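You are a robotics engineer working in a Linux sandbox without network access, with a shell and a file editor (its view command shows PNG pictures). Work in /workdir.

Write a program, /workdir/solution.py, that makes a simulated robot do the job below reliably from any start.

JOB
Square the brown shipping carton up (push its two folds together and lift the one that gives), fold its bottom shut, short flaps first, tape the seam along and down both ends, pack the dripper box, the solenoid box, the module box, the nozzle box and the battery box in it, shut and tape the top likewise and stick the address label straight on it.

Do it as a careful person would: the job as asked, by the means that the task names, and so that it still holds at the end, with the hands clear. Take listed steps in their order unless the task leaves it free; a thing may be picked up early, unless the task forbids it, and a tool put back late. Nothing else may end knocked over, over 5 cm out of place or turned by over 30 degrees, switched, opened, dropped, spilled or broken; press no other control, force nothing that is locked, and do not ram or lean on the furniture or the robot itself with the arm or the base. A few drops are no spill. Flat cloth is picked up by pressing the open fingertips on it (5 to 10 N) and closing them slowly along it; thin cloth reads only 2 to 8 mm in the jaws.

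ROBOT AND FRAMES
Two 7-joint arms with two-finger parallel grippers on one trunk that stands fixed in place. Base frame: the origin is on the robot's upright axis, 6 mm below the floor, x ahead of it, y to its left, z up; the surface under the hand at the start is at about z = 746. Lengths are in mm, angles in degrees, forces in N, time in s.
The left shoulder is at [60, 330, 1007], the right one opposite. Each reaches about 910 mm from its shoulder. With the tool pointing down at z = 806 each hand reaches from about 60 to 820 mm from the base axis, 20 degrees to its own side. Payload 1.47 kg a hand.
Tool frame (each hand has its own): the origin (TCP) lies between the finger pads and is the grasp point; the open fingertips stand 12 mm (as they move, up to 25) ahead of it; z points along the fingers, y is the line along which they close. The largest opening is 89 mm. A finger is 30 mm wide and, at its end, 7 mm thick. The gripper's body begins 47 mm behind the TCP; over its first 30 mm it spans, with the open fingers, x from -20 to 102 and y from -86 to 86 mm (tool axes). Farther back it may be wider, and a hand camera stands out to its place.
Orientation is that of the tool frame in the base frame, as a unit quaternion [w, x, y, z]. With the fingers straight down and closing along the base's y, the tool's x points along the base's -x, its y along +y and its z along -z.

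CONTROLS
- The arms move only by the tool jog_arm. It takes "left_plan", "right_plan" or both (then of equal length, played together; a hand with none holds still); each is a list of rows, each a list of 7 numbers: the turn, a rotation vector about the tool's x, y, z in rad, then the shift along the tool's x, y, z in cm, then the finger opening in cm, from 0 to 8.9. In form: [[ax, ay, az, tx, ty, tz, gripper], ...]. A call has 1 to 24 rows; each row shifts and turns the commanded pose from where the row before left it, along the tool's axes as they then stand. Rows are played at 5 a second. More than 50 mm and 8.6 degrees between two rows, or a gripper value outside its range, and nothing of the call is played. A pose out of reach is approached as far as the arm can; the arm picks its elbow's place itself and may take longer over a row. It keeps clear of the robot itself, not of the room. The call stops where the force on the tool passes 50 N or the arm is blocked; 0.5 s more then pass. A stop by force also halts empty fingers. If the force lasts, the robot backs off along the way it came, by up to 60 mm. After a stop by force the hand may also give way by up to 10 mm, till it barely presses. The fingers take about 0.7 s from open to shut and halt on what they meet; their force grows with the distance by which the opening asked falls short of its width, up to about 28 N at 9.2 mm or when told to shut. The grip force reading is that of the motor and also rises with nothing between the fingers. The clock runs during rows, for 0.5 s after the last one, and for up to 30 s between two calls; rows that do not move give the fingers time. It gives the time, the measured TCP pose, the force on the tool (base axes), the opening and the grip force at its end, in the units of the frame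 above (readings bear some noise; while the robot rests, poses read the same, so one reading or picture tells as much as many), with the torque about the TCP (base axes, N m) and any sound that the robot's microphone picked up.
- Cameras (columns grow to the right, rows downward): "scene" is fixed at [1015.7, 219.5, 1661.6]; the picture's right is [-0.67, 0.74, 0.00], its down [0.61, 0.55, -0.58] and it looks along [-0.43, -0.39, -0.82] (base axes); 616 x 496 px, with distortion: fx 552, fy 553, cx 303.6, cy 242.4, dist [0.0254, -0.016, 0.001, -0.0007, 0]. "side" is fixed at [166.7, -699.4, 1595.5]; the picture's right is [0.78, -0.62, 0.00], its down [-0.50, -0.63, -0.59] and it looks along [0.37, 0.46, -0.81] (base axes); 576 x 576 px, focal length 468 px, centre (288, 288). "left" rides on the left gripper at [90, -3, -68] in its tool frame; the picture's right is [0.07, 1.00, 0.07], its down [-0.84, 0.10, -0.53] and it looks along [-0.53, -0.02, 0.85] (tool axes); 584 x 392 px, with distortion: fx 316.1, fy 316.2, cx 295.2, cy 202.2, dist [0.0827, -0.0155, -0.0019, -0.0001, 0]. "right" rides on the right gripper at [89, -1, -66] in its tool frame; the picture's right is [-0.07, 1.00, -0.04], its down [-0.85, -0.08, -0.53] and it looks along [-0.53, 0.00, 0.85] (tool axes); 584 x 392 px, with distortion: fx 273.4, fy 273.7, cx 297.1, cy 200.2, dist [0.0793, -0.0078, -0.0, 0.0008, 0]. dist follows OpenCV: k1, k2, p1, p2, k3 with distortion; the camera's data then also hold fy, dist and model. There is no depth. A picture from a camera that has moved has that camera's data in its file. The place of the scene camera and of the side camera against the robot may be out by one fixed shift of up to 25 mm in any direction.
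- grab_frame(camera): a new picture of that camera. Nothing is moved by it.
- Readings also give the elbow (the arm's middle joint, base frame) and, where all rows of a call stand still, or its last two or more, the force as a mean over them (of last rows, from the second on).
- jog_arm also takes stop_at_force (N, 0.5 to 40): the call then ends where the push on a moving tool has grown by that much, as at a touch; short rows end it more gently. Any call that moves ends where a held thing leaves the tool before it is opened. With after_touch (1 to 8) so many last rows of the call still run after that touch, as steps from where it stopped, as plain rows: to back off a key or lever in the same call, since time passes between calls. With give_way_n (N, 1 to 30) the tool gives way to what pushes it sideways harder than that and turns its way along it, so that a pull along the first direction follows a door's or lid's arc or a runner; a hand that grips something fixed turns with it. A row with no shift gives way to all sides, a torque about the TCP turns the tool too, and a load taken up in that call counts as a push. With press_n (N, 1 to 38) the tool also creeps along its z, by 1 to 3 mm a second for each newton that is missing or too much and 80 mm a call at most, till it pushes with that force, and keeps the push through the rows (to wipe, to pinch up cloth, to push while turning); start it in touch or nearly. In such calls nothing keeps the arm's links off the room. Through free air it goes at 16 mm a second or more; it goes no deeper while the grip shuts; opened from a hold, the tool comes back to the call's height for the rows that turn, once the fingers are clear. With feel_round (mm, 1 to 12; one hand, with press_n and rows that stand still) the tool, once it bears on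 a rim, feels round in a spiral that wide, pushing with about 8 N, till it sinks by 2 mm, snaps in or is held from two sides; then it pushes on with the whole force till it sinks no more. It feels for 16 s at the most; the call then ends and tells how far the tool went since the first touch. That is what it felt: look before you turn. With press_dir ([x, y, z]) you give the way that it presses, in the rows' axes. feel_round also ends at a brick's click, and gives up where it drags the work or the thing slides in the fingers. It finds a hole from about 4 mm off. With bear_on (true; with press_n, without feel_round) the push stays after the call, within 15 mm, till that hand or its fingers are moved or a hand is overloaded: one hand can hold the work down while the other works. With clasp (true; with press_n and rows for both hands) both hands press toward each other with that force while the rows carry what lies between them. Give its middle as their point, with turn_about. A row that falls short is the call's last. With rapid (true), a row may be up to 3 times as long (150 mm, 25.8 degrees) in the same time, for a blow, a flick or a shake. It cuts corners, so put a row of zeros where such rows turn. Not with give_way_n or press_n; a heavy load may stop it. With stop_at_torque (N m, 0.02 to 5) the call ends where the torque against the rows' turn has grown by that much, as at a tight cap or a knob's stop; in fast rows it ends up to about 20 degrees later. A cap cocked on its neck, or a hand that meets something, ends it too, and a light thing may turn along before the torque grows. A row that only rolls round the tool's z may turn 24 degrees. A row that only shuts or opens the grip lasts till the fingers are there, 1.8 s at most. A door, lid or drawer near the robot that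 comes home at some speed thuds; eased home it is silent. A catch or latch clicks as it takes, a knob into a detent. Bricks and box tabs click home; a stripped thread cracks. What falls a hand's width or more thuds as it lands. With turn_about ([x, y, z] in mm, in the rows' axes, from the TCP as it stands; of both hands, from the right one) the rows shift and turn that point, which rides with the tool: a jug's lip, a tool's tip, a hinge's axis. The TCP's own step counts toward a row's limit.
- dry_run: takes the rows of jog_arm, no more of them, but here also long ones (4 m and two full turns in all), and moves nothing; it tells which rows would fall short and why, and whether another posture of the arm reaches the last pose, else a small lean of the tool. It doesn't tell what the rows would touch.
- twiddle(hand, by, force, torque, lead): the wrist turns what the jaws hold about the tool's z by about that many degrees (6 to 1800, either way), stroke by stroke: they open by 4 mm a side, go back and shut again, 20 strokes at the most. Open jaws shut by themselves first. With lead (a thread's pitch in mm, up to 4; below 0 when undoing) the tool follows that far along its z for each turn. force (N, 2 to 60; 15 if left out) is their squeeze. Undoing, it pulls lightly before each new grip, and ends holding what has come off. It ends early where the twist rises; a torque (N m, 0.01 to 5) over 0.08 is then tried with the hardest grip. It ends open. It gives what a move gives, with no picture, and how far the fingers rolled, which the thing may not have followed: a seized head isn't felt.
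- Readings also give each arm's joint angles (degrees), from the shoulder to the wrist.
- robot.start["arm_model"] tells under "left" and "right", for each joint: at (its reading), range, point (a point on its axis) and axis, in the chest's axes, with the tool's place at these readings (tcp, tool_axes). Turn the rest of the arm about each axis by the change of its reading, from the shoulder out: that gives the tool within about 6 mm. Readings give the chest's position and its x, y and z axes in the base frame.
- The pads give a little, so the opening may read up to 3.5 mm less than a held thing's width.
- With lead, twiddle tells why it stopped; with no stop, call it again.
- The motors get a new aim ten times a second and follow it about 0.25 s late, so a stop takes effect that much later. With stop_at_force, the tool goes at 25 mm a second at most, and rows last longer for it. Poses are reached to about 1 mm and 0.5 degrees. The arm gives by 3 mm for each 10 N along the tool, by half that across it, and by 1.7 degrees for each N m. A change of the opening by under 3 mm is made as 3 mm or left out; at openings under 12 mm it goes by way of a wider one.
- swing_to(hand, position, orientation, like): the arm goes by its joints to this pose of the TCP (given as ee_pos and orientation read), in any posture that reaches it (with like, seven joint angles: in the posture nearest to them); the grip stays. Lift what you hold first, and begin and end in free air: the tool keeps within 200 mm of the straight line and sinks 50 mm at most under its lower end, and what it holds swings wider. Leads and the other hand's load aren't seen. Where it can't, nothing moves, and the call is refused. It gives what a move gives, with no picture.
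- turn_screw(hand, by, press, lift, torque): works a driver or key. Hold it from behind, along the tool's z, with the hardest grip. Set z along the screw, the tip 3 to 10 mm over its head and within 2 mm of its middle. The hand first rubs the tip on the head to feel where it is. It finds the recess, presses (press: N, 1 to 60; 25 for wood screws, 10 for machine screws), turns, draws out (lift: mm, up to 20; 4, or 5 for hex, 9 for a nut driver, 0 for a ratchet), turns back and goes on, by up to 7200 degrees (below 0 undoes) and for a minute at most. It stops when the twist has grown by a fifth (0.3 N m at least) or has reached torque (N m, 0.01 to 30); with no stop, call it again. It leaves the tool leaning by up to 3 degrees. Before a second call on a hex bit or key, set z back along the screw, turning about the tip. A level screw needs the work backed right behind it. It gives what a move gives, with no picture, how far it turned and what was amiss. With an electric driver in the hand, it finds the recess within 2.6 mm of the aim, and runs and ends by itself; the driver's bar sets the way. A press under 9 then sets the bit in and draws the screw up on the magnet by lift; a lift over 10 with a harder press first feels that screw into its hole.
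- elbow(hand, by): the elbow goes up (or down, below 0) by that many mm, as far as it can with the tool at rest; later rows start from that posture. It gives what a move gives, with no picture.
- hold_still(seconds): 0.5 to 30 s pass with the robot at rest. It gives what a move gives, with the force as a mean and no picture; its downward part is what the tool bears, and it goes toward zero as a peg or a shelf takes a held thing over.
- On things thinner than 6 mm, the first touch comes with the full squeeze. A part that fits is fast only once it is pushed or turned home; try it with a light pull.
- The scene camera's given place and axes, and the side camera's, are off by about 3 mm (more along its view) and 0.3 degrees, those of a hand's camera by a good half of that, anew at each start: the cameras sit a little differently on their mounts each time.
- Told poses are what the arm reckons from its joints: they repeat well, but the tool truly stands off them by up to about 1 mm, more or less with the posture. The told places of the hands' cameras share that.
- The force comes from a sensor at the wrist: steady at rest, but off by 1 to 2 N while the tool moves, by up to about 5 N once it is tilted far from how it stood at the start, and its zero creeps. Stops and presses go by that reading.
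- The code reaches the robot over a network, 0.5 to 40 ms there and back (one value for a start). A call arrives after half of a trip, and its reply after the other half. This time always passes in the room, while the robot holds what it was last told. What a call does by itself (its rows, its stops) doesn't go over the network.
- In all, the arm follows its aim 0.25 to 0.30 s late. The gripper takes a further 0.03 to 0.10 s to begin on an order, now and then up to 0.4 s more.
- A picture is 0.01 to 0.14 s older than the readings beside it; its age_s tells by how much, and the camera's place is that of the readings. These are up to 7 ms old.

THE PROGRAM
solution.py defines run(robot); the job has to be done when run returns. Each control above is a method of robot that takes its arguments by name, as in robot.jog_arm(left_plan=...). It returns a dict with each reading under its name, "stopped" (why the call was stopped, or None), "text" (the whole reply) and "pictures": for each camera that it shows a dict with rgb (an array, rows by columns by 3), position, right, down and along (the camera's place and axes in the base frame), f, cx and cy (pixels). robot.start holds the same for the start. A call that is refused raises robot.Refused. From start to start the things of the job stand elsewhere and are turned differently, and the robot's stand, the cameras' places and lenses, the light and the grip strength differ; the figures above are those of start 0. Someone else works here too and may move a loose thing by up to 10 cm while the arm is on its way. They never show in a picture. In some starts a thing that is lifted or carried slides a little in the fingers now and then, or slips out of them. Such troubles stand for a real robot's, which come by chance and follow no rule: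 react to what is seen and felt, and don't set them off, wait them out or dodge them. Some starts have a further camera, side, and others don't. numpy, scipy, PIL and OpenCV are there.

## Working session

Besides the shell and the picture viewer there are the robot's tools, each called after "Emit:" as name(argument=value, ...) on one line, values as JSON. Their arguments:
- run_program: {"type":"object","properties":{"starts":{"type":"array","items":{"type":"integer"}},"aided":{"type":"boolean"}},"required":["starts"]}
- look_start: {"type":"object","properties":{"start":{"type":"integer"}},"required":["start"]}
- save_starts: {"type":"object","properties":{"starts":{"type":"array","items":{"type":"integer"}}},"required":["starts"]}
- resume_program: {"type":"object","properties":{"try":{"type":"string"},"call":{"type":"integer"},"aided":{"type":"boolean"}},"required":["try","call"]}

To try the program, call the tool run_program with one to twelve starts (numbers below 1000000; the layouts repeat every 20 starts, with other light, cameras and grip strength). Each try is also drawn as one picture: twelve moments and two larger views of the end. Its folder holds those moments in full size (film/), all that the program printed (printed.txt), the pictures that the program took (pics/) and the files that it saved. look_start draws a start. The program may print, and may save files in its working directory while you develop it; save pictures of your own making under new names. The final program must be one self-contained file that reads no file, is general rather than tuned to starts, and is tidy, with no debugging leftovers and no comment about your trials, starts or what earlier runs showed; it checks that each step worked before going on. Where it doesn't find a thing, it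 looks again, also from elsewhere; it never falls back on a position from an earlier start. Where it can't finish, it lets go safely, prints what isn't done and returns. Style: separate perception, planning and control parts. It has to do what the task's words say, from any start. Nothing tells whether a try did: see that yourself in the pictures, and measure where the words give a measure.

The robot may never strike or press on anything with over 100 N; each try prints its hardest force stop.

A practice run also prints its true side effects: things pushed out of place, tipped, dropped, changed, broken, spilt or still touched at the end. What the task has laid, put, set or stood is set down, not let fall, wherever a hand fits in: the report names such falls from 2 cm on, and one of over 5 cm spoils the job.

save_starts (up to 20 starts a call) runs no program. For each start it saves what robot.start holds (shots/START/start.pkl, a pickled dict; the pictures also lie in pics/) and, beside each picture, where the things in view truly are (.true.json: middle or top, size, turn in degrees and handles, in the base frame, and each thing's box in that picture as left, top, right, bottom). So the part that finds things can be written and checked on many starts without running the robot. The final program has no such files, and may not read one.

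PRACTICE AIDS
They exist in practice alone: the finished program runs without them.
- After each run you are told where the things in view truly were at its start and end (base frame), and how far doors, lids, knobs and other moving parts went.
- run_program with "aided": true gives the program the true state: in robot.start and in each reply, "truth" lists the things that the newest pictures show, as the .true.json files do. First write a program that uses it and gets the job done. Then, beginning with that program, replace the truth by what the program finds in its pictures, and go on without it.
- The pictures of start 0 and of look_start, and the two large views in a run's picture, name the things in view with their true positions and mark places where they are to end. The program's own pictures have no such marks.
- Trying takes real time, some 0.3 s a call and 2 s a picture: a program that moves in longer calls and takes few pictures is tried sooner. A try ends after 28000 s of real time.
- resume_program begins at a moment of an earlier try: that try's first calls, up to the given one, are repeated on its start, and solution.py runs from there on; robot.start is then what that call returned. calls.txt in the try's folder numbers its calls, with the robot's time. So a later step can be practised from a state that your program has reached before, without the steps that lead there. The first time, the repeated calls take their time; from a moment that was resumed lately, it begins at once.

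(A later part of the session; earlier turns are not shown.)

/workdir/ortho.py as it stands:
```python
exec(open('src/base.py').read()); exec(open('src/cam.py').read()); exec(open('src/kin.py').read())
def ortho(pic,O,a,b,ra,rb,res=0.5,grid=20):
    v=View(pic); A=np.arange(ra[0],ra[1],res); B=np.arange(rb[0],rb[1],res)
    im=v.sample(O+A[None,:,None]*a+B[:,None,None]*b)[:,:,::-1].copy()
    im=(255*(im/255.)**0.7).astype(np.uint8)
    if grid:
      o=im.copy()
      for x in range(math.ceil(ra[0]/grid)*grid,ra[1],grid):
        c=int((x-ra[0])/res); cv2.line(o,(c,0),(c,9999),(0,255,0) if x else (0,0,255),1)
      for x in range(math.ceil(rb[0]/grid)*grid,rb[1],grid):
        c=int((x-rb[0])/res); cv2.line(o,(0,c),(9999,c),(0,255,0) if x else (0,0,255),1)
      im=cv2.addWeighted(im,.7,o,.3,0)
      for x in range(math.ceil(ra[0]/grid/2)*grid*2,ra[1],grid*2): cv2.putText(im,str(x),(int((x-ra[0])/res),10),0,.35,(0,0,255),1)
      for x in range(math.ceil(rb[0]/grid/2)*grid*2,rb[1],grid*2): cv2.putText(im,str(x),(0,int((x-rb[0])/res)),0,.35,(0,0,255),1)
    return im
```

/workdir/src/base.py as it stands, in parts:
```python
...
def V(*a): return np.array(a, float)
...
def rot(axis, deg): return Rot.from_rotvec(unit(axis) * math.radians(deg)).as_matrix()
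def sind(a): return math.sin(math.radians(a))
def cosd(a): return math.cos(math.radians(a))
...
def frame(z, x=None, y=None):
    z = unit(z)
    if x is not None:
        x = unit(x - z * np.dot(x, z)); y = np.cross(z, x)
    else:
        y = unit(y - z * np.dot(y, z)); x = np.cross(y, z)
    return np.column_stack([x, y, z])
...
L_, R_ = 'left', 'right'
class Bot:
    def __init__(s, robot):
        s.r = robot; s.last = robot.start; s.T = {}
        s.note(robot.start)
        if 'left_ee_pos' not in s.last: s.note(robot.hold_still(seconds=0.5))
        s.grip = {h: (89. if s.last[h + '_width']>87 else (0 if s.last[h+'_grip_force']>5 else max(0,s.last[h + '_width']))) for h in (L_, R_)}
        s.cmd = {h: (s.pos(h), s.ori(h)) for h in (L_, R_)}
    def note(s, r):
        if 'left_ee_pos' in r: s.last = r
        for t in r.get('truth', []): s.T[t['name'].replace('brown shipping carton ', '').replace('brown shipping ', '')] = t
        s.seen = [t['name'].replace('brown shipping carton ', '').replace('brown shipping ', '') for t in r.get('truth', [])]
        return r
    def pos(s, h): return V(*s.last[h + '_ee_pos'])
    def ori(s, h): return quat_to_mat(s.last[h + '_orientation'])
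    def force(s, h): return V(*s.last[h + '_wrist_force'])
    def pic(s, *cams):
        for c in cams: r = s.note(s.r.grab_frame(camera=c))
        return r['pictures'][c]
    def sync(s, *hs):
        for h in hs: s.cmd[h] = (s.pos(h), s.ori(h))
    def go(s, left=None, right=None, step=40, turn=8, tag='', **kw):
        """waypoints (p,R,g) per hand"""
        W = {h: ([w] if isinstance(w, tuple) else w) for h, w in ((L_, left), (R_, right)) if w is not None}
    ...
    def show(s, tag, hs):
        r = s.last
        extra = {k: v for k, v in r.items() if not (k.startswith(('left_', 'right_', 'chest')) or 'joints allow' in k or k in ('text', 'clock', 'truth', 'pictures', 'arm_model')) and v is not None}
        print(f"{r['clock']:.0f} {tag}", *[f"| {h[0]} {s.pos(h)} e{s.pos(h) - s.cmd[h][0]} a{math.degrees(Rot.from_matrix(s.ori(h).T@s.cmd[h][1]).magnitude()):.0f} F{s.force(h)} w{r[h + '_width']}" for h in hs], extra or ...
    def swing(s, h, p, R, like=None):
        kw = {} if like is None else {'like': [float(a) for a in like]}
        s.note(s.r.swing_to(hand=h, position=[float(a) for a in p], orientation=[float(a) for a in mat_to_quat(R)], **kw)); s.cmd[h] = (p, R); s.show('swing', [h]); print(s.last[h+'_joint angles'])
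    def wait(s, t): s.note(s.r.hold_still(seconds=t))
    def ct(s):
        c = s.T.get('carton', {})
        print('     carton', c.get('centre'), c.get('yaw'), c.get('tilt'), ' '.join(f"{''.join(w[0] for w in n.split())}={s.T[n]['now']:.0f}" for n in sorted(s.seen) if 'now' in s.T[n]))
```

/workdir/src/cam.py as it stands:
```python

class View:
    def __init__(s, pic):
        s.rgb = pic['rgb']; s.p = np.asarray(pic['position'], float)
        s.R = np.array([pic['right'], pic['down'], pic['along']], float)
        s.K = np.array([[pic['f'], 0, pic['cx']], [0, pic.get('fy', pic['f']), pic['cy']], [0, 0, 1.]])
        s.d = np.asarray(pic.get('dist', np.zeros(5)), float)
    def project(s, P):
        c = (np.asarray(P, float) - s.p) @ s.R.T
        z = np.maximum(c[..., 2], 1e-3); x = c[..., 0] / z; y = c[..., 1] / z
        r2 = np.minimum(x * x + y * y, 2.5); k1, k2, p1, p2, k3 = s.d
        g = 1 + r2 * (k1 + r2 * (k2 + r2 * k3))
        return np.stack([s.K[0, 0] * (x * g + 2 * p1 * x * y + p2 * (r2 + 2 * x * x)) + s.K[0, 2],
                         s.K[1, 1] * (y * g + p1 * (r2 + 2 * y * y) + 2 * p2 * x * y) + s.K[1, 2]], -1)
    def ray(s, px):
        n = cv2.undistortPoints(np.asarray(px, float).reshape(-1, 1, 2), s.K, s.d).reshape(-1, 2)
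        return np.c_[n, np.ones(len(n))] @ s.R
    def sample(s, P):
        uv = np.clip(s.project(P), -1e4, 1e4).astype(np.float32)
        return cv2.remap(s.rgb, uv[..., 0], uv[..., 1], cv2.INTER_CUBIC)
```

View /workdir/v/a.png

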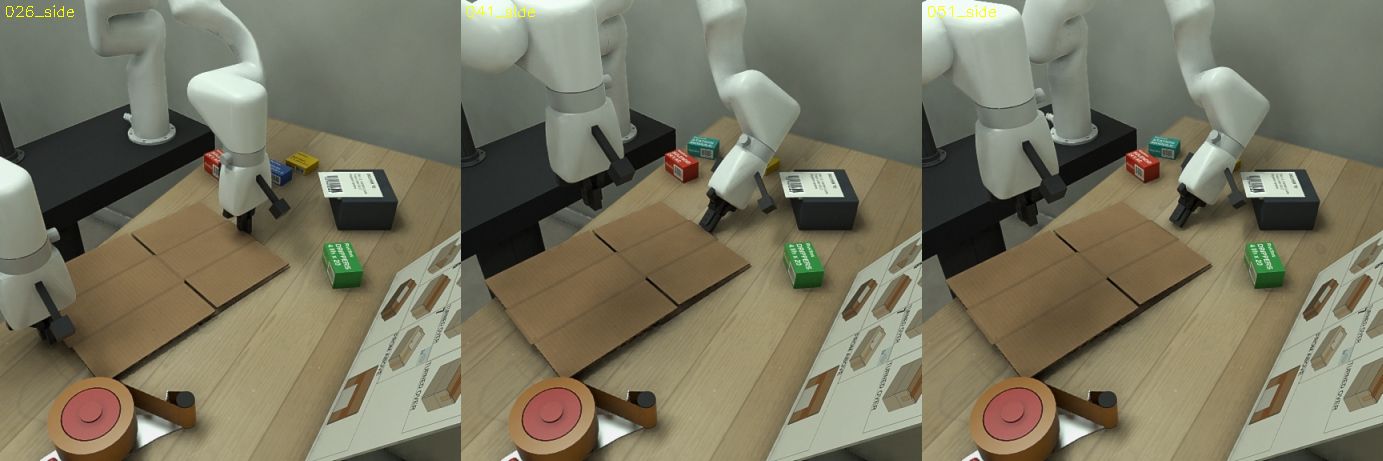

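```bash
cd /workdir; python3 - <<'E'
s=open('src/base.py').read()
s=s.replace("""        s.cmd = {h: (s.pos(h), s.ori(h)) for h in (L_, R_)}
""","""        s.cmd = {h: (s.pos(h), s.ori(h)) for h in (L_, R_)}
        s.S = {}
        if s.last['clock'] > 0:
            import glob
            for f in sorted(glob.glob('/workdir/runs/*/st.pkl'))[::-1]:
                try: st = pickle.load(open(f, 'rb'))
                except Exception: continue
                hit = [x for x in st if abs(x[0] - s.last['clock']) < 0.75 and np.abs(x[1] - np.r_[s.pos(L_), s.pos(R_)]).max() < 0.6]
                if hit:
                    hit.sort(key=lambda x: abs(x[0] - s.last['clock']))
                    T = s.T; s.cmd, s.grip, s.T, s.S, s.n = pickle.loads(hit[0][2]); s.T.update(T); break
            else: print('NO STATE')
    def save(s):
        s.log.append((s.last['clock'], np.r_[s.pos(L_), s.pos(R_)], pickle.dumps((s.cmd, s.grip, s.T, s.S, s.n))))
        pickle.dump(s.log, open('st.pkl', 'wb'))
""")
s=s.replace("s.T = {}\n","s.T = {}; s.n = -1; s.log = []\n",1)
s=s.replace("    def note(s, r):\n","    def note(s, r):\n        s.n += 1\n")
s=s.replace("        r = s.last\n        extra","        r = s.last; s.save()\n        extra")
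s=s.replace("""print(f"{r['clock']:.0f} {tag}\"""","""if tag or extra: print(f"#{s.n} {tag}\"""")
s=s.replace("extra or '')","str(extra)[:170] if extra else '')")
s=s.replace("s.show('swing', [h]); print(s.last[h+'_joint angles'])","s.show('', [h])")
open('src/base.py','w').write(s)
E
cat > src/e3.py <<'E'
def run(robot):
    b = Bot(robot)
    b.pic('side')
    c = b.T['carton']; u = V(cosd(c['yaw']), sind(c['yaw']), 0); v = np.cross(Z, u); zt = 736
    O = V(498,73, zt); h=26.5; R0 = frame(-Z, x=v); b.n+=19
    b.cmd[L_]=(O-u*105+Z*h,R0); b.cmd[R_]=(O+u*285+Z*h,R0)
    def rp(a,pre): return O+u*(119+180*cosd(a)-pre)+Z*(h+180*(sind(a)-sind(2)))
    for a,pre in [(5,13),(8,12),(12,9),(16,6),(20,4),(30,2)]:
        b.go(left=(O-u*(119-pre)+Z*h,),right=(rp(a,pre),),step=5)
    def lp(t,back=0):
        R=rot(v,-t)@R0
        return (O-u*(119+back)+Z*(2+7*sind(t)+(10 if t>46 else 0))-R[:,2]*24.6,R)
    def rq(a,r,t):
        R=rot(v,t)@R0
        return (O+u*(107+r*cosd(a)+7*sind(a))+Z*(4+r*sind(a)-7*cosd(a))-R[:,2]*24.6,R)
    b.go(left=[lp(t) for t in (15,30,45)])
    b.go(right=[(rp(a,0),) for a in (35,40,45,50,55,60)],step=8,tag='60'); b.ct()
    b.go(right=[rq(65,165,10),rq(70,160,20),rq(75,155,30),rq(80,150,45)],step=8,tag='80'); b.ct()
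    b.go(right=[rq(a,150,45) for a in (85,90)],step=10,tag='90'); b.ct(); b.pic('side')
    b.go(right=[rq(a,150,45) for a in (85,80,75,70)],step=10,tag='70'); b.ct()
    b.go(right=[rq(a,150,70) for a in (65,60,55,50)],step=10,tag='50'); b.ct()
    for top in (100,110,120):
        b.go(right=[rq(a,150,70) for a in range(55,top+1,5)],step=10,tag=f'{top}'); b.ct()
        b.pic('side')
        b.go(right=[rq(a,150,70) for a in range(top,49,-5)],step=10,tag='back'); b.ct()
        b.wait(10); b.ct()
E
cat src/base.py src/e3.py > solution.py
```

```text
(no output)
```

Emit:
resume_program(try="008_start16", call=19, aided=true)

```text
start 16: the program ran to its end; ended at 117 s after 29 calls; force stops 0; side effects: none; picture: runs/010_start16/film.png
truly, at the start (base frame, mm): brown shipping carton middle [498.0, 73.0, 738.0], turned -96.0 degrees; dripper box middle [722.0, 221.0, 756.0], turned -41.0 degrees; brown shipping carton inside top [459.0, 77.0, 830.0], turned -96.0 degrees; solenoid box middle [326.0, 317.0, 758.0], turned -10.0 degrees; module box middle [300.0, 423.0, 753.0], turned 23.0 degrees; nozzle box middle [335.0, 224.0, 751.0], turned 76.0 degrees; battery box middle [548.0, 241.0, 747.0], turned 17.0 degrees; address label middle [627.0, 381.0, 811.0], turned -47.0 degrees; brown shipping carton back bottom flap middle [389.0, -96.0, 748.0], turned to 0.0 degrees (shut 90.0, open 0.0); label feeder middle [646.0, 399.0, 774.0], turned -47.0 degrees; brown shipping carton right bottom flap middle [391.0, -117.0, 741.0], turned to -0.0 degrees (shut 90.0, open 0.0); brown shipping carton back wall middle [480.0, -106.0, 748.0], turned to 178.0 degrees (shut 90.0, open 0.0); brown shipping carton right wall middle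 [478.0, -126.0, 741.0], turned to 2.0 degrees (shut 90.0, open 0.0); brown shipping carton front bottom flap middle [408.0, 83.0, 738.0], turned to 0.0 degrees (shut 90.0, open 0.0); brown shipping carton left bottom flap middle [413.0, 102.0, 745.0], turned to 0.0 degrees (shut 90.0, open 0.0); brown shipping carton left wall middle [500.0, 93.0, 745.0], turned to 2.0 degrees (shut 90.0, open 0.0)
truly, at the end (base frame, mm): brown shipping carton middle [495.0, 34.0, 738.0], turned -96.0 degrees; dripper box middle [722.0, 221.0, 756.0], turned -41.0 degrees; brown shipping carton inside top [456.0, 38.0, 830.0], turned -96.0 degrees; nozzle box middle [432.0, 391.0, 751.0], turned 0.0 degrees; battery box middle [449.0, 471.0, 747.0], turned 0.0 degrees; address label middle [627.0, 381.0, 811.0], turned -47.0 degrees; brown shipping carton right wall middle [479.0, -112.0, 822.0], turned to 67.2 degrees (shut 90.0, open 0.0); brown shipping carton right bottom flap middle [392.0, -102.0, 822.0], turned to 0.0 degrees (shut 90.0, open 0.0); brown shipping carton right top flap middle [566.0, -121.0, 822.0], turned to 0.0 degrees (shut 90.0, open 0.0); brown shipping carton left wall middle [503.0, 110.0, 824.0], turned to 67.2 degrees (shut 90.0, open 0.0); brown shipping carton back wall middle [487.0, -35.0, 908.0], turned to 112.8 degrees (shut 90.0, open 0.0); brown shipping carton left bottom flap middle [416.0, 120.0, 824.0], turned to 0.0 degrees (shut 90.0, open 0.0); brown shipping carton left top flap middle [590.0, 101.0, 824.0], turned to 0.0 degrees (shut 90.0, open 0.0); brown shipping carton back bottom flap middle [397.0, -25.0, 908.0], turned to 0.0 degrees (shut 90.0, open 0.0); brown shipping carton back top flap middle [578.0, -45.0, 908.0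], turned to 0.0 degrees (shut 90.0, open 0.0); brown shipping carton front bottom flap middle [404.0, 44.0, 739.0], turned to 0.8 degrees (shut 90.0, open 0.0)
truly, parts that move: brown shipping carton back bottom flap turns from 90 (shut) to 0 (open) degrees: 0 at the start, 0 to 0 on the way, 0 at the end; brown shipping carton right bottom flap turns from 90 (shut) to 0 (open) degrees: -0 at the start, -0 to -0 on the way, 0 at the end; brown shipping carton back wall turns from 90 (shut) to 0 (open) degrees: 178 at the start, 45 to 178 on the way, 112.8 at the end; brown shipping carton right wall turns from 90 (shut) to 0 (open) degrees: 2 at the start, 2 to 135 on the way, 67.2 at the end; brown shipping carton front bottom flap turns from 90 (shut) to 0 (open) degrees: 0 at the start, 0 to 1 on the way, 0.8 at the end; brown shipping carton left bottom flap turns from 90 (shut) to 0 (open) degrees: 0 at the start, 0 to 0 on the way, 0 at the end; brown shipping carton left wall turns from 90 (shut) to 0 (open) degrees: 2 at the start, 2 to 135 on the way, 67.2 at the end; brown shipping carton left top flap turns from 90 (shut) to 0 (open) degrees: 0 at the start, 0 to 0 on the way, 0 at the end
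NO STATE
#28 60 | r [ 475.8 -135.4  912.9] e[-0.4 -0.5  0.8] a0 F[-0.5 -1.9  0. ] w0.0 
     carton [499.0, 79.0, 743.0] -96.0 1 bbf=0 btf=0 bw=120 lbf=0 ltf=0 lw=60 rbf=-0 rtf=-0 rw=60
#29 80 | r [484.6 -85.6 918.4] e[ 3.  -2.1 14.5] a1 F[-4.6 -6.2 22.1] w0.0 
     carton [500.0, 80.0, 742.0] -95.0 2 bbf=0 bw=99 ftf=0 lbf=0 ltf=0 lw=81 rbf=-0 rtf=-0 rw=81
#30 90 | r [484.2 -58.2 907.3] e[-0.1 -0.5 -0.1] a0 F[-0.1 -1.1  0. ] w0.0 
     carton [499.0, 75.0, 740.0] -96.0 1 bbf=0 bw=91 ftf=0 lbf=0 ltf=-0 lw=89 rbf=-0 rtf=-0 rw=89
#32 70 | r [ 478.6 -109.2  896.9] e[-0.3 -0.9  0.9] a0 F[ 0.  -0.7 -0.3] w0.0 
     carton [499.0, 77.0, 740.0] -96.0 1 bbf=0 btf=0 bw=110 lbf=0 ltf=-0 lw=70 rbf=-0 rtf=-0 rw=70
#33 50 | r [ 473.7 -158.2  859. ] e[-0.1 -0.6  0.2] a0 F[ 0.4  0.  -0.6] w0.0 
     carton [499.0, 79.0, 738.0] -96.0 0 bbf=0 btf=0 bw=130 lbf=0 ltf=0 lw=50 rbf=-0 rtf=-0 rw=50
#34 100 | r [486.  -38.1 897.4] e[-0.4 -0.7  0. ] a0 F[ 0.  -1.8  0.2] w0.0 
     carton [499.0, 72.0, 738.0] -96.0 0 bw=80 fbf=1 ftf=0 lbf=0 ltf=0 lw=100 rbf=-0 rtf=-0 rw=100
#36 back | r [ 474.1 -158.2  859.1] e[ 0.3 -0.6  0.3] a0 F[ 0.6 -0.3 -0.3] w0.0 
     carton [500.0, 78.0, 738.0] -96.0 0 bbf=0 btf=0 bw=129 lbf=0 ltf=0 lw=51 rbf=-0 rtf=-0 rw=51
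     carton [500.0, 78.0, 738.0] -96.0 0 bbf=0 btf=0 bw=129 lbf=0 ltf=0 lw=51 rbf=-0 rtf=-0 rw=51
#38 110 | r [489.2 -13.5 892.8] e[ 0.1 -1.6  1. ] a0 F[-0.1 -3.5 -0.1] w0.0 
     carton [497.0, 45.0, 751.0] -96.0 1 bbf=0 bw=60 lbf=0 ltf=0 lw=120 rbf=-0 rtf=-0 rw=120
#41 back | r [ 473.2 -158.   859.3] e[-0.6 -0.4  0.5] a0 F[ 0.2  0.1 -0.4] w0.0 
     carton [499.0, 72.0, 738.0] -96.0 0 bbf=0 btf=0 bw=128 fbf=1 lbf=0 ltf=0 lw=52 rbf=-0 rtf=-0 rw=52
     carton [499.0, 72.0, 738.0] -96.0 0 bbf=0 btf=0 bw=128 fbf=1 lbf=0 ltf=0 lw=52 rbf=-0 rtf=-0 rw=52
#44 120 | r [492.2  10.  883.1] e[ 0.6 -2.2  1.3] a0 F[-0.2 -4.2  1.9] w0.0 
     carton [495.0, 34.0, 747.0] -96.0 5 bbf=0 bw=45 fbf=1 ftf=0 lbf=0 ltf=0 lw=135 rbf=0 rtf=0 rw=135
#47 back | r [ 473.5 -158.   859.4] e[-0.3 -0.4  0.6] a0 F[ 0.4  0.2 -0.3] w0.0 
     carton [495.0, 34.0, 738.0] -96.0 0 bbf=0 btf=0 bw=112 lbf=0 ltf=0 lw=68 rbf=0 rtf=0 rw=68
     carton [495.0, 34.0, 738.0] -96.0 0 bbf=0 btf=0 bw=113 lbf=0 ltf=0 lw=67 rbf=0 rtf=0 rw=67
```

```bash
cd /workdir; ./p | head -10; ./m 4 0.7 . 4
```

```text
NO STATE
#28 60 | r [ 475.8 -135.4  912.9] e[-0.4 -0.5  0.8] a0 F[-0.5 -1.9  0. ] w0.0 
     carton [499.0, 79.0, 743.0] -96.0 1 bbf=0 btf=0 bw=120 lbf=0 ltf=0 lw=60 rbf=-0 rtf=-0 rw=60
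#29 80 | r [484.6 -85.6 918.4] e[ 3.  -2.1 14.5] a1 F[-4.6 -6.2 22.1] w0.0 
     carton [500.0, 80.0, 742.0] -95.0 2 bbf=0 bw=99 ftf=0 lbf=0 ltf=0 lw=81 rbf=-0 rtf=-0 rw=81
#30 90 | r [484.2 -58.2 907.3] e[-0.1 -0.5 -0.1] a0 F[-0.1 -1.1  0. ] w0.0 
     carton [499.0, 75.0, 740.0] -96.0 1 bbf=0 bw=91 ftf=0 lbf=0 ltf=-0 lw=89 rbf=-0 rtf=-0 rw=89
#32 70 | r [ 478.6 -109.2  896.9] e[-0.3 -0.9  0.9] a0 F[ 0.  -0.7 -0.3] w0.0 
     carton [499.0, 77.0, 740.0] -96.0 1 bbf=0 btf=0 bw=110 lbf=0 ltf=-0 lw=70 rbf=-0 rtf=-0 rw=70
#33 50 | r [ 473.7 -158.2  859. ] e[-0.1 -0.6  0.2] a0 F[ 0.4  0.  -0.6] w0.0 
```

View /workdir/v/a.png

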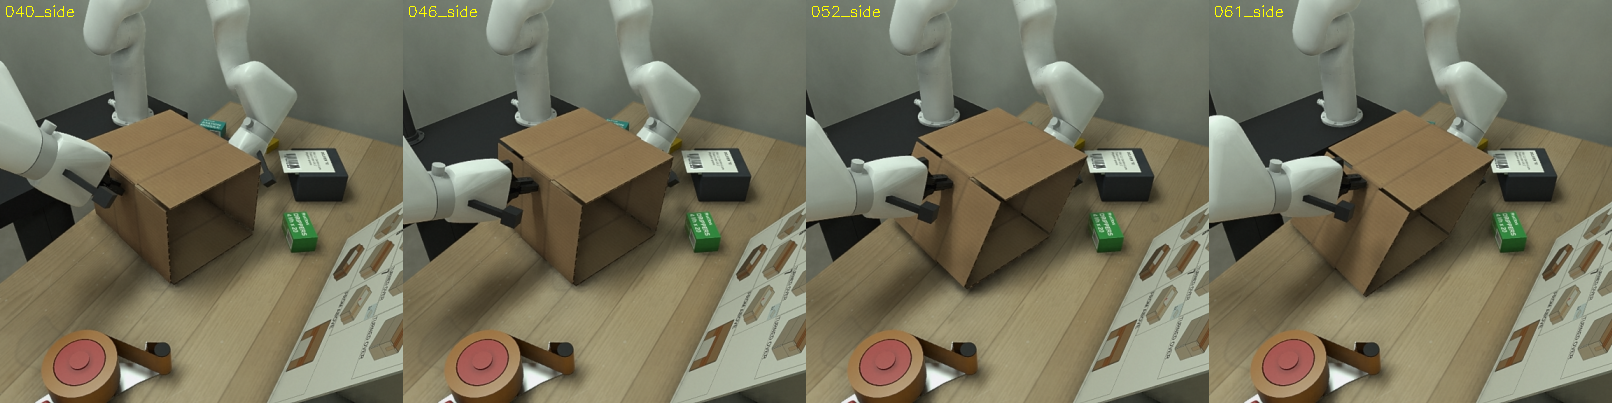

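```bash
cd /workdir
cat > src/e3.py <<'E'
def tipz(g): return 24.6-11.6*(g/89)**2.6
def run(robot):
    b = Bot(robot); b.n=13
    b.pic('side')
    c = b.T['carton']; u = V(cosd(c['yaw']), sind(c['yaw']), 0); v = np.cross(Z, u); zt = 736
    O = V(498,73, zt); h=26.5; R0 = frame(-Z, x=v)
    G=60; Rr=rot(v,20)@R0
    out=Rr[:,1]*np.sign(Rr[:,1]@u)
    def rt(a,z): return (O+u*a+Z*z-out*G/2-Rr[:,2]*tipz(G),Rr,G)   # pad edge of outer finger
    b.go(left=(O-u*125+Z*80, R0, 0), right=rt(305,60))
    b.go(left=(O-u*125+Z*h,), right=rt(305,15))
    b.go(right=rt(305,-5),stop_at_force=3,step=3,tag='touch'); print('tip z at touch',b.pos(R_)[2]-rt(305,0)[0][2])
    b.go(right=rt(305,4))
    b.go(left=(O-u*106+Z*h,), right=rt(289-13,4),step=4,tag='pre'); b.ct()
    def rp(a,pre): return rt(109+180*cosd(a)-pre,4+180*(sind(a)-sind(2)))
    for a,pre in [(5,13),(8,12),(12,9),(16,6),(20,4),(30,2)]:
        b.go(left=(O-u*(119-pre)+Z*h,),right=rp(a,pre),step=5,tag=f'{a}' if a in (8,30) else '')
    b.ct()
    def lp(t,back=0):
        R=rot(v,-t)@R0
        return (O-u*(119+back)+Z*(2+7*sind(t))-R[:,2]*24.6,R)
    b.go(left=[lp(t) for t in (15,30,45)])
    b.go(right=[rp(a,0) for a in range(35,91,5)],step=10,tag='90'); b.ct(); b.pic('side')
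    def rq(a,dn):
        d=max(0,a-90)/60
        return rt(110+180*cosd(a)+20.5*max(0,-cosd(a))/sind(a),5+180*sind(a)-20.5-dn)
    b.go(right=[rq(95,0),rq(100,2)],step=5,tag='100'); b.ct()
    b.go(left=(b.cmd[L_][0]-u*130+Z*230,)); b.ct()
    for top in (140,150,160):
        b.go(right=[rq(a,0) for a in range(105,top+1,5)],step=10,tag=f'{top}'); b.ct()
        if top==150: b.pic('side')
        b.go(right=[rq(a,-5) for a in range(top,69,-5)],step=10,tag='back'); b.ct()
        b.wait(10); b.ct()
        if b.T['right wall']['now']>85: break
        b.go(right=[rq(a,0) for a in range(70,101,5)],step=10)
    b.pic('side')
E
cat src/base.py src/e3.py > solution.py
```

```text
(no output)
```

Emit:
resume_program(try="008_start16", call=13, aided=true)

```text
start 16: the program ran to its end; ended at 129 s after 34 calls; force stops 0; side effects: none; picture: runs/011_start16/film.png
truly, at the start (base frame, mm): brown shipping carton middle [498.0, 73.0, 738.0], turned -96.0 degrees; dripper box middle [722.0, 221.0, 756.0], turned -41.0 degrees; brown shipping carton inside top [459.0, 77.0, 830.0], turned -96.0 degrees; solenoid box middle [326.0, 317.0, 758.0], turned -10.0 degrees; module box middle [300.0, 423.0, 753.0], turned 23.0 degrees; nozzle box middle [335.0, 224.0, 751.0], turned 76.0 degrees; battery box middle [548.0, 241.0, 747.0], turned 17.0 degrees; address label middle [627.0, 381.0, 811.0], turned -47.0 degrees; brown shipping carton back bottom flap middle [389.0, -96.0, 748.0], turned to 0.0 degrees (shut 90.0, open 0.0); label feeder middle [646.0, 399.0, 774.0], turned -47.0 degrees; brown shipping carton right bottom flap middle [391.0, -117.0, 741.0], turned to -0.0 degrees (shut 90.0, open 0.0); brown shipping carton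 back wall middle [480.0, -106.0, 748.0], turned to 178.0 degrees (shut 90.0, open 0.0); brown shipping carton right wall middle [478.0, -126.0, 741.0], turned to 2.0 degrees (shut 90.0, open 0.0); brown shipping carton front bottom flap middle [408.0, 83.0, 738.0], turned to 0.0 degrees (shut 90.0, open 0.0); brown shipping carton left bottom flap middle [413.0, 102.0, 745.0], turned to 0.0 degrees (shut 90.0, open 0.0); brown shipping carton left wall middle [500.0, 93.0, 745.0], turned to 2.0 degrees (shut 90.0, open 0.0)
truly, at the end (base frame, mm): brown shipping carton middle [514.0, 227.0, 738.0], turned -97.0 degrees; dripper box middle [722.0, 221.0, 756.0], turned -41.0 degrees; brown shipping carton inside top [475.0, 232.0, 830.0], turned -97.0 degrees; solenoid box middle [326.0, 317.0, 758.0], turned -10.0 degrees; module box middle [300.0, 423.0, 753.0], turned 23.0 degrees; nozzle box middle [432.0, 391.0, 751.0], turned 0.0 degrees; battery box middle [449.0, 471.0, 747.0], turned 0.0 degrees; address label middle [627.0, 381.0, 811.0], turned -47.0 degrees; brown shipping carton left wall middle [517.0, 249.0, 761.0], turned to 12.1 degrees (shut 90.0, open 0.0); brown shipping carton left bottom flap middle [430.0, 260.0, 761.0], turned to 0.1 degrees (shut 90.0, open 0.0); brown shipping carton left top flap middle [604.0, 237.0, 760.0], turned to 0.5 degrees (shut 90.0, open 0.0); brown shipping carton back wall middle [492.0, 52.0, 780.0], turned to 167.9 degrees (shut 90.0, open 0.0); brown shipping carton right wall middle [489.0, 30.0, 757.0], turned to 12.1 degrees (shut 90.0, open 0.0); brown shipping carton back top flap middle [582.0, 40.0, 779.0], turned to 0.1 degrees (shut 90.0, open 0.0); brown shipping carton front bottom flap middle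 [423.0, 238.0, 738.0], turned to 0.0 degrees (shut 90.0, open 0.0); brown shipping carton front top flap middle [605.0, 215.0, 738.0], turned to 0.2 degrees (shut 90.0, open 0.0)
truly, parts that move: brown shipping carton back bottom flap turns from 90 (shut) to 0 (open) degrees: 0 at the start, 0 to 0 on the way, 0 at the end; brown shipping carton right bottom flap turns from 90 (shut) to 0 (open) degrees: -0 at the start, -0.1 to -0 on the way, -0.1 at the end; brown shipping carton back wall turns from 90 (shut) to 0 (open) degrees: 178 at the start, 99.1 to 178 on the way, 167.9 at the end; brown shipping carton right wall turns from 90 (shut) to 0 (open) degrees: 2 at the start, 2 to 80.9 on the way, 12.1 at the end; brown shipping carton front bottom flap turns from 90 (shut) to 0 (open) degrees: 0 at the start, 0 to 0 on the way, 0 at the end; brown shipping carton left bottom flap turns from 90 (shut) to 0 (open) degrees: 0 at the start, 0 to 0.1 on the way, 0.1 at the end; brown shipping carton left wall turns from 90 (shut) to 0 (open) degrees: 2 at the start, 2 to 80.9 on the way, 12.1 at the end; brown shipping carton left top flap turns from 90 (shut) to 0 (open) degrees: 0 at the start, 0 to 0.5 on the way, 0.5 at the end
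15.1  2.5] w0.0 | r [ 471.4 -190.   768.9] e[ 0.  -9.6 -0.6] a1 F[ -1.1 -15.7   0.5] w63.2 
     carton [499.0, 73.0, 738.0] -96.0 0 bbf=0 btf=0 bw=178 lbf=0 lw=2 rbf=-0 rtf=-0 rw=2
#21 8 | l [510.1 188.4 762.7] e[0.9 9.  0.2] a1 F[ 1.8 15.1  2.3] w0.0 | r [ 471.2 -189.1  787. ] e[-0.2 -9.4 -1.2] a1 F[ -1.9 -15.4  -0.2] w63.2 
#25 30 | l [511.1 195.  762.2] e[ 0.9  5.6 -0.3] a1 F[ 1.9 10.6  0.7] w0.0 | r [ 473.6 -174.2  854. ] e[ 0.9 -6.8  0.8] a1 F[ -1.9 -12.9   2.3] w62.8 
     carton [500.0, 82.0, 761.0] -96.0 12 bbf=0 bw=178 lbf=0 ltf=0 lw=2 rbf=-0 rtf=-0 rw=2
#27 90 | r [493.  -18.7 954.1] e[ 4.2 -4.4 10.9] a2 F[ -2.1 -11.   12.6] w77.9 
     carton [502.0, 88.0, 766.0] -95.0 15 bbf=0 btf=0 bw=118 lbf=0 lw=62 rbf=-0 rtf=-0 rw=62
#29 100 | r [495.7   8.6 936.9] e[ 4.1 -3.6 11.7] a2 F[-1.7 -9.5 12.7] w90.0 
     carton [502.0, 83.0, 754.0] -95.0 9 bbf=0 btf=0 bw=99 lbf=0 ltf=0 lw=81 rtf=-0 rw=81
#30  | l [519.1 276.8 882.3] e[0. 0. 0.] a0 F[ 0.8  0.3 -0.4] w0.0 {'stopped': 'stopped in row 4 (right hand): the held thing left the tool; the commanded pose is now the measured one', 'stopped in row 4 (right hand)': 'the held thing le
     carton [514.0, 227.0, 738.0] -97.0 0 bbf=0 btf=0 bw=166 fbf=0 lbf=0 ltf=0 lw=14 rw=14
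#31 140 | r [501.3  97.6 868.2] e[0.7 0.1 2.5] a1 F[0.3 0.1 0. ] w59.6 
     carton [514.0, 227.0, 738.0] -97.0 0 bbf=0 btf=0 bw=167 lbf=0 ltf=0 lw=13 rtf=-0 rw=13
#33 back | r [482.5 -77.1 923.8] e[ 0.2 -0.6 -0.3] a1 F[-0.1  0.3 -0.3] w59.6 
     carton [514.0, 227.0, 738.0] -97.0 0 btf=0 bw=167 fbf=0 ftf=0 lbf=0 ltf=0 lw=13 rw=13
     carton [514.0, 227.0, 738.0] -97.0 0 bw=167 fbf=0 ftf=0 lbf=0 ltf=0 lw=13 rw=13
#36 150 | r [501.6 104.8 842.3] e[0.3 0.4 2.3] a1 F[-0.1  0.3  0.1] w59.6 
     carton [514.0, 227.0, 738.0] -97.0 0 bbf=0 btf=0 bw=167 lbf=0 lw=13 rbf=-0 rtf=-0 rw=13
#39 back | r [483.2 -77.2 924.1] e[ 0.9 -0.7 -0. ] a1 F[ 0.1  0.2 -0.3] w59.6 
     carton [514.0, 227.0, 738.0] -97.0 0 bw=167 fbf=0 ftf=0 lbf=0 ltf=0 lw=13 rw=13
     carton [514.0, 227.0, 738.0] -97.0 0 btf=0 bw=167 fbf=0 ftf=0 lbf=0 ltf=0 lw=13 rw=13
#42 160 | r [500.5  97.8 813.8] e[-0.   0.9  2.3] a1 F[ 0.1  0.3 -0.1] w59.6 
     carton [514.0, 227.0, 738.0] -97.0 0 bbf=0 btf=0 bw=168 lbf=0 lw=12 rbf=-0 rtf=-0 rw=12
#44 back | r [482.9 -77.8 924.3] e[ 0.6 -1.3  0.2] a1 F[0.  0.1 0. ] w59.6 
     carton [514.0, 227.0, 738.0] -97.0 0 bw=168 fbf=0 ftf=0 lbf=0 ltf=0 lw=12 rw=12
     carton [514.0, 227.0, 738.0] -97.0 0 bw=168 fbf=0 ftf=0 lbf=0 ltf=0 lw=12 rw=12
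```

```bash
cd /workdir; ./m 4 0.7 . 3
```

```text
(no output)
```

View /workdir/v/a.png

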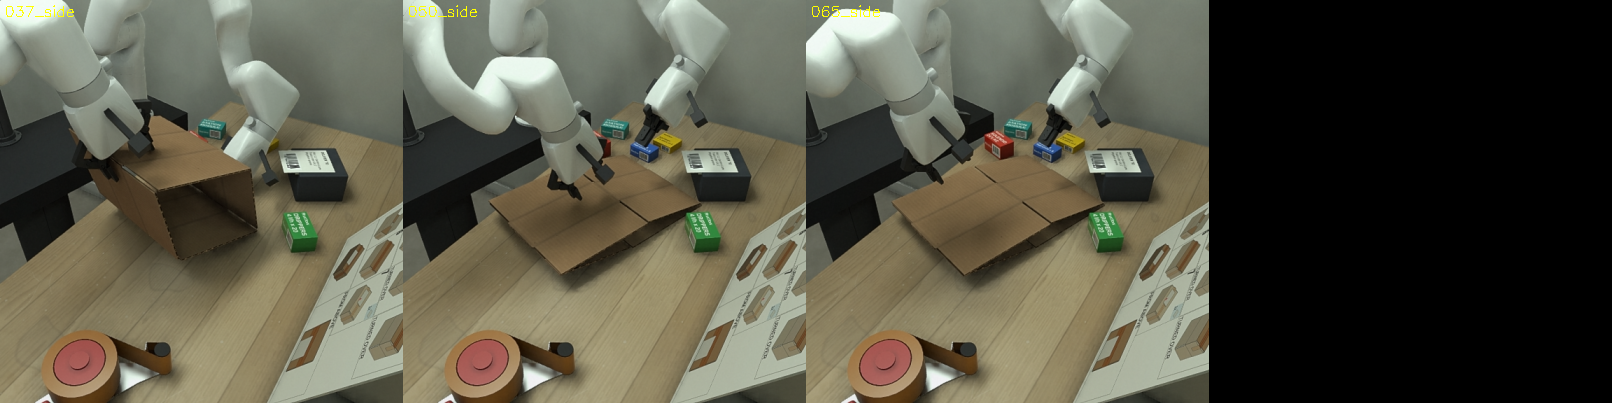

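```bash
cd /workdir; cat > src/e3.py <<'E'
def run(robot):
    b = Bot(robot)
    b.pic('side')
    c = b.T['carton']; u = V(cosd(c['yaw']), sind(c['yaw']), 0); v = np.cross(Z, u); zt = 736
    O = V(498,73, zt); h=26.5; R0 = frame(-Z, x=v); b.n=20
    b.cmd[L_]=(O-u*105+Z*h,R0); b.cmd[R_]=(O+u*285+Z*h,R0)
    def rp(a,pre): return O+u*(119+180*cosd(a)-pre)+Z*(h+180*(sind(a)-sind(2)))
    for a,pre in [(5,13),(8,12),(12,9),(16,6),(20,4),(30,2)]:
        b.go(left=(O-u*(119-pre)+Z*h,),right=(rp(a,pre),),step=5)
    def lp(t,back=0):
        R=rot(v,-t)@R0
        return (O-u*(119+back)+Z*(2+7*sind(t))-R[:,2]*24.6,R)
    def rq(a,r,t):
        R=rot(v,t)@R0; out=R[:,1]*np.sign(R[:,1]@u)
        return (O+u*(109+r*cosd(a))+Z*(2+r*sind(a))+out*7-R[:,2]*24.6,R)
    b.go(left=[lp(t) for t in (15,30,45)])
    b.go(right=[(rp(a,0),) for a in range(35,81,5)],step=8,tag='80'); b.ct()
    b.go(right=[rq(80,174,t) for t in (0,15,30,45)],step=8,tag='tilt'); b.ct()
    b.go(right=[rq(85,168,45),rq(90,162,45),rq(95,160,45),rq(100,158,45),rq(105,155,45)],step=8,tag='105'); b.ct()
    b.go(left=(b.cmd[L_][0]-u*10,),right=rq(108,150,42),step=4,tag='108'); b.ct()
    b.go(left=(b.cmd[L_][0]-u*130+Z*230,)); b.ct()
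    def path(a): return rq(a,150-(a-108)*.3,min(55,150-a))
    for top in (140,150,160):
        b.go(right=[path(a) for a in range(110,top+1,5)],step=10,tag=f'{top}'); b.ct()
        if top==150: b.pic('side')
        b.go(right=[path(a) for a in range(top,59,-5)],step=10,tag='back'); b.ct()
        b.wait(10); b.ct()
        if b.T['right wall']['now']>85: break
        b.go(right=[path(a) for a in range(65,106,5)],step=10)
    b.pic('side')
E
cat src/base.py src/e3.py > solution.py
```

```text
(no output)
```

Emit:
resume_program(try="008_start16", call=19, aided=true)

```text
start 16: the program ran to its end; ended at 130 s after 29 calls; force stops 0; side effects: none; picture: runs/012_start16/film.png
truly, at the start (base frame, mm): brown shipping carton middle [498.0, 73.0, 738.0], turned -96.0 degrees; dripper box middle [722.0, 221.0, 756.0], turned -41.0 degrees; brown shipping carton inside top [459.0, 77.0, 830.0], turned -96.0 degrees; solenoid box middle [326.0, 317.0, 758.0], turned -10.0 degrees; module box middle [300.0, 423.0, 753.0], turned 23.0 degrees; nozzle box middle [335.0, 224.0, 751.0], turned 76.0 degrees; battery box middle [548.0, 241.0, 747.0], turned 17.0 degrees; address label middle [627.0, 381.0, 811.0], turned -47.0 degrees; brown shipping carton back bottom flap middle [389.0, -96.0, 748.0], turned to 0.0 degrees (shut 90.0, open 0.0); label feeder middle [646.0, 399.0, 774.0], turned -47.0 degrees; brown shipping carton right bottom flap middle [391.0, -117.0, 741.0], turned to -0.0 degrees (shut 90.0, open 0.0); brown shipping carton back wall middle [480.0, -106.0, 748.0], turned to 178.0 degrees (shut 90.0, open 0.0); brown shipping carton right wall middle [478.0, -126.0, 741.0], turned to 2.0 degrees (shut 90.0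, open 0.0); brown shipping carton front bottom flap middle [408.0, 83.0, 738.0], turned to 0.0 degrees (shut 90.0, open 0.0); brown shipping carton left bottom flap middle [413.0, 102.0, 745.0], turned to 0.0 degrees (shut 90.0, open 0.0); brown shipping carton left wall middle [500.0, 93.0, 745.0], turned to 2.0 degrees (shut 90.0, open 0.0)
truly, at the end (base frame, mm): brown shipping carton middle [510.0, 142.0, 738.0], turned -98.0 degrees; dripper box middle [722.0, 221.0, 756.0], turned -41.0 degrees; nozzle box middle [432.0, 391.0, 751.0], turned 0.0 degrees; battery box middle [449.0, 471.0, 747.0], turned 0.0 degrees; address label middle [627.0, 381.0, 811.0], turned -47.0 degrees; brown shipping carton right wall middle [495.0, 30.0, 830.0], turned to 88.9 degrees (shut 90.0, open 0.0); brown shipping carton left wall middle [525.0, 252.0, 830.0], turned to 88.9 degrees (shut 90.0, open 0.0); brown shipping carton right top flap middle [581.0, 18.0, 830.0], turned to 0.0 degrees (shut 90.0, open 0.0); brown shipping carton left bottom flap middle [438.0, 263.0, 830.0], turned to -0.0 degrees (shut 90.0, open 0.0); brown shipping carton right bottom flap middle [408.0, 42.0, 830.0], turned to -0.0 degrees (shut 90.0, open 0.0); brown shipping carton left top flap middle [611.0, 239.0, 830.0], turned to 1.2 degrees (shut 90.0, open 0.0); brown shipping carton back wall middle [509.0, 139.0, 922.0], turned to 91.1 degrees (shut 90.0, open 0.0); brown shipping carton back bottom flap middle [419.0, 151.0, 922.0], turned to 0.1 degrees (shut 90.0, open 0.0); brown shipping carton back top flap middle [600.0, 127.0, 923.0], turned to -1.2 degrees (shut 90.0, open 0.0); label feeder middle [646.0, 399.0, 774.0], turned -47.0 degrees; red tape gun middle [663.0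, -306.0, 765.0], turned 82.0 degrees
truly, parts that move: brown shipping carton back bottom flap turns from 90 (shut) to 0 (open) degrees: 0 at the start, 0 to 0.1 on the way, 0.1 at the end; brown shipping carton right bottom flap turns from 90 (shut) to 0 (open) degrees: -0 at the start, -0 to -0 on the way, -0 at the end; brown shipping carton back wall turns from 90 (shut) to 0 (open) degrees: 178 at the start, 45 to 178 on the way, 91.1 at the end; brown shipping carton right wall turns from 90 (shut) to 0 (open) degrees: 2 at the start, 2 to 135 on the way, 88.9 at the end; brown shipping carton front bottom flap turns from 90 (shut) to 0 (open) degrees: 0 at the start, 0 to 0.2 on the way, 0.2 at the end; brown shipping carton left bottom flap turns from 90 (shut) to 0 (open) degrees: 0 at the start, 0 to 0 on the way, -0 at the end; brown shipping carton left wall turns from 90 (shut) to 0 (open) degrees: 2 at the start, 2 to 135 on the way, 88.9 at the end; brown shipping carton left top flap turns from 90 (shut) to 0 (open) degrees: 0 at the start, 0 to 1.2 on the way, 1.2 at the end
NO STATE
#28 80 | r [482.6 -76.9 934.2] e[ 0.3 -0.5  0.7] a0 F[-0.3 -1.3  0.4] w0.0 
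     carton [499.0, 77.0, 742.0] -95.0 2 bbf=0 btf=0 bw=98 lbf=0 ltf=0 lw=82 rbf=-0 rtf=-0 rw=82
#29 tilt | r [481.  -88.8 922.2] e[-0.1 -1.1  0.4] a0 F[-0.1 -1.1  0.1] w0.0 
     carton [499.0, 77.0, 742.0] -95.0 2 bbf=0 btf=0 bw=100 lbf=0 ltf=0 lw=80 rbf=-0 rtf=-0 rw=80
#30 105 | r [488.2 -18.7 900.2] e[-0.3 -1.   0. ] a0 F[ 0.2 -2.9  0.5] w0.0 
     carton [497.0, 57.0, 741.0] -96.0 1 bbf=0 btf=0 bw=68 lbf=0 ltf=0 lw=112 rbf=-0 rtf=-0 rw=112
#31 108 | l [513.5 219.  760.1] e[ 0.2  0.4 -0.2] a0 F[ 0.6  1.2 -0.5] w0.0 | r [488.7 -11.2 894.8] e[-0.5 -0.4  0.5] a0 F[ 0.5 -0.9  0.4] w0.0 
     carton [497.0, 60.0, 738.0] -96.0 0 bbf=0 btf=0 bw=66 lbf=0 ltf=0 lw=114 rbf=-0 rtf=-0 rw=114
     carton [498.0, 66.0, 738.0] -96.0 0 bbf=0 btf=0 bw=68 fbf=0 ftf=0 lw=112 rbf=-0 rtf=-0 rw=112
#33 140 | r [497.5  59.9 853.5] e[ 0.8 -0.6  2.2] a0 F[-1.  -1.   3.4] w0.0 
     carton [501.0, 92.0, 738.0] -96.0 0 bbf=0 btf=0 bw=45 fbf=0 ftf=0 lw=135 rbf=-0 rtf=-0 rw=135
#35 back | r [ 475.1 -141.8  888.9] e[-0.4 -0.6  0.1] a0 F[ 0.3  0.  -0.1] w0.0 
     carton [501.0, 94.0, 738.0] -96.0 0 bbf=0 btf=0 bw=109 lbf=0 lw=71 rbf=-0 rtf=-0 rw=71
     carton [501.0, 94.0, 738.0] -96.0 0 bbf=0 btf=0 bw=109 lbf=0 lw=71 rbf=-0 rtf=-0 rw=71
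#38 150 | r [500.6  75.2 841.6] e[ 2.3 -0.8 10.3] a1 F[-1.8 -3.9 12.9] w0.0 
     carton [505.0, 117.0, 738.0] -96.0 0 bbf=0 btf=0 bw=45 fbf=0 ftf=0 lw=135 rbf=-0 rtf=-0 rw=135
#41 back | r [ 475.5 -141.5  889.1] e[ 0.  -0.3  0.3] a0 F[ 0.4  0.7 -0.1] w0.0 
     carton [505.0, 120.0, 738.0] -96.0 0 bbf=0 btf=0 bw=99 lbf=-0 ltf=-0 lw=81 rbf=-0 rtf=-0 rw=81
     carton [505.0, 120.0, 738.0] -96.0 0 bbf=0 btf=0 bw=99 lbf=-0 ltf=-0 lw=81 rbf=-0 rtf=-0 rw=81
#44 160 | r [503.1  86.7 829. ] e[ 3.6 -0.9 19.6] a1 F[ -7.8 -12.   29.7] w0.0 
     carton [511.0, 139.0, 738.0] -97.0 0 bbf=0 btf=-2 bw=45 fbf=0 ftf=0 lbf=-0 lw=135 rbf=-0 rtf=0 rw=135
#46 back | r [ 475.2 -142.2  889.5] e[-0.3 -1.   0.7] a0 F[ 0.2 -0.1 -0.4] w0.0 
     carton [510.0, 142.0, 738.0] -98.0 0 bbf=0 btf=-1 bw=91 lbf=-0 ltf=1 lw=89 rbf=-0 rtf=0 rw=89
     carton [510.0, 142.0, 738.0] -98.0 0 bbf=0 btf=-1 bw=91 lbf=-0 ltf=1 lw=89 rbf=-0 rtf=0 rw=89
```

```bash
cd /workdir
cp src/e3.py src/old_square.py
python3 -c "
from ortho import *
ims=[]
for i in range(20):
    s=pickle.load(open(f'shots/{i}/start.pkl','rb'))
    out=None
    for c in sorted(['scene','side'],key=lambda c:-s['pictures'][c]['position'][0])+['right','left']:
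        im=ortho(s['pictures'][c],V(0,0,742),-Y,-X,(-600,900),(-1000,-150),3.8,0)
        if out is None: out=im
        else:
            m=out.sum(2)==0; m=cv2.dilate(m.astype(np.uint8),None)>0; out[m]=im[m]
    for x in (300,500,700): cv2.line(out,(0,int((1000-x)/3.8)),(999,int((1000-x)/3.8)),(255,255,0),1)
    for y in (-330,0,330): cv2.line(out,(int((600-y)/3.8),0),(int((600-y)/3.8),999),(255,255,0),1)
    cv2.putText(out,str(i),(5,20),0,.7,(0,0,255),2); ims.append(out)
cv2.imwrite('v/a.png',np.vstack([np.hstack(ims[k:k+5]) for k in range(0,20,5)]))
"
```

```text
(no output)
```

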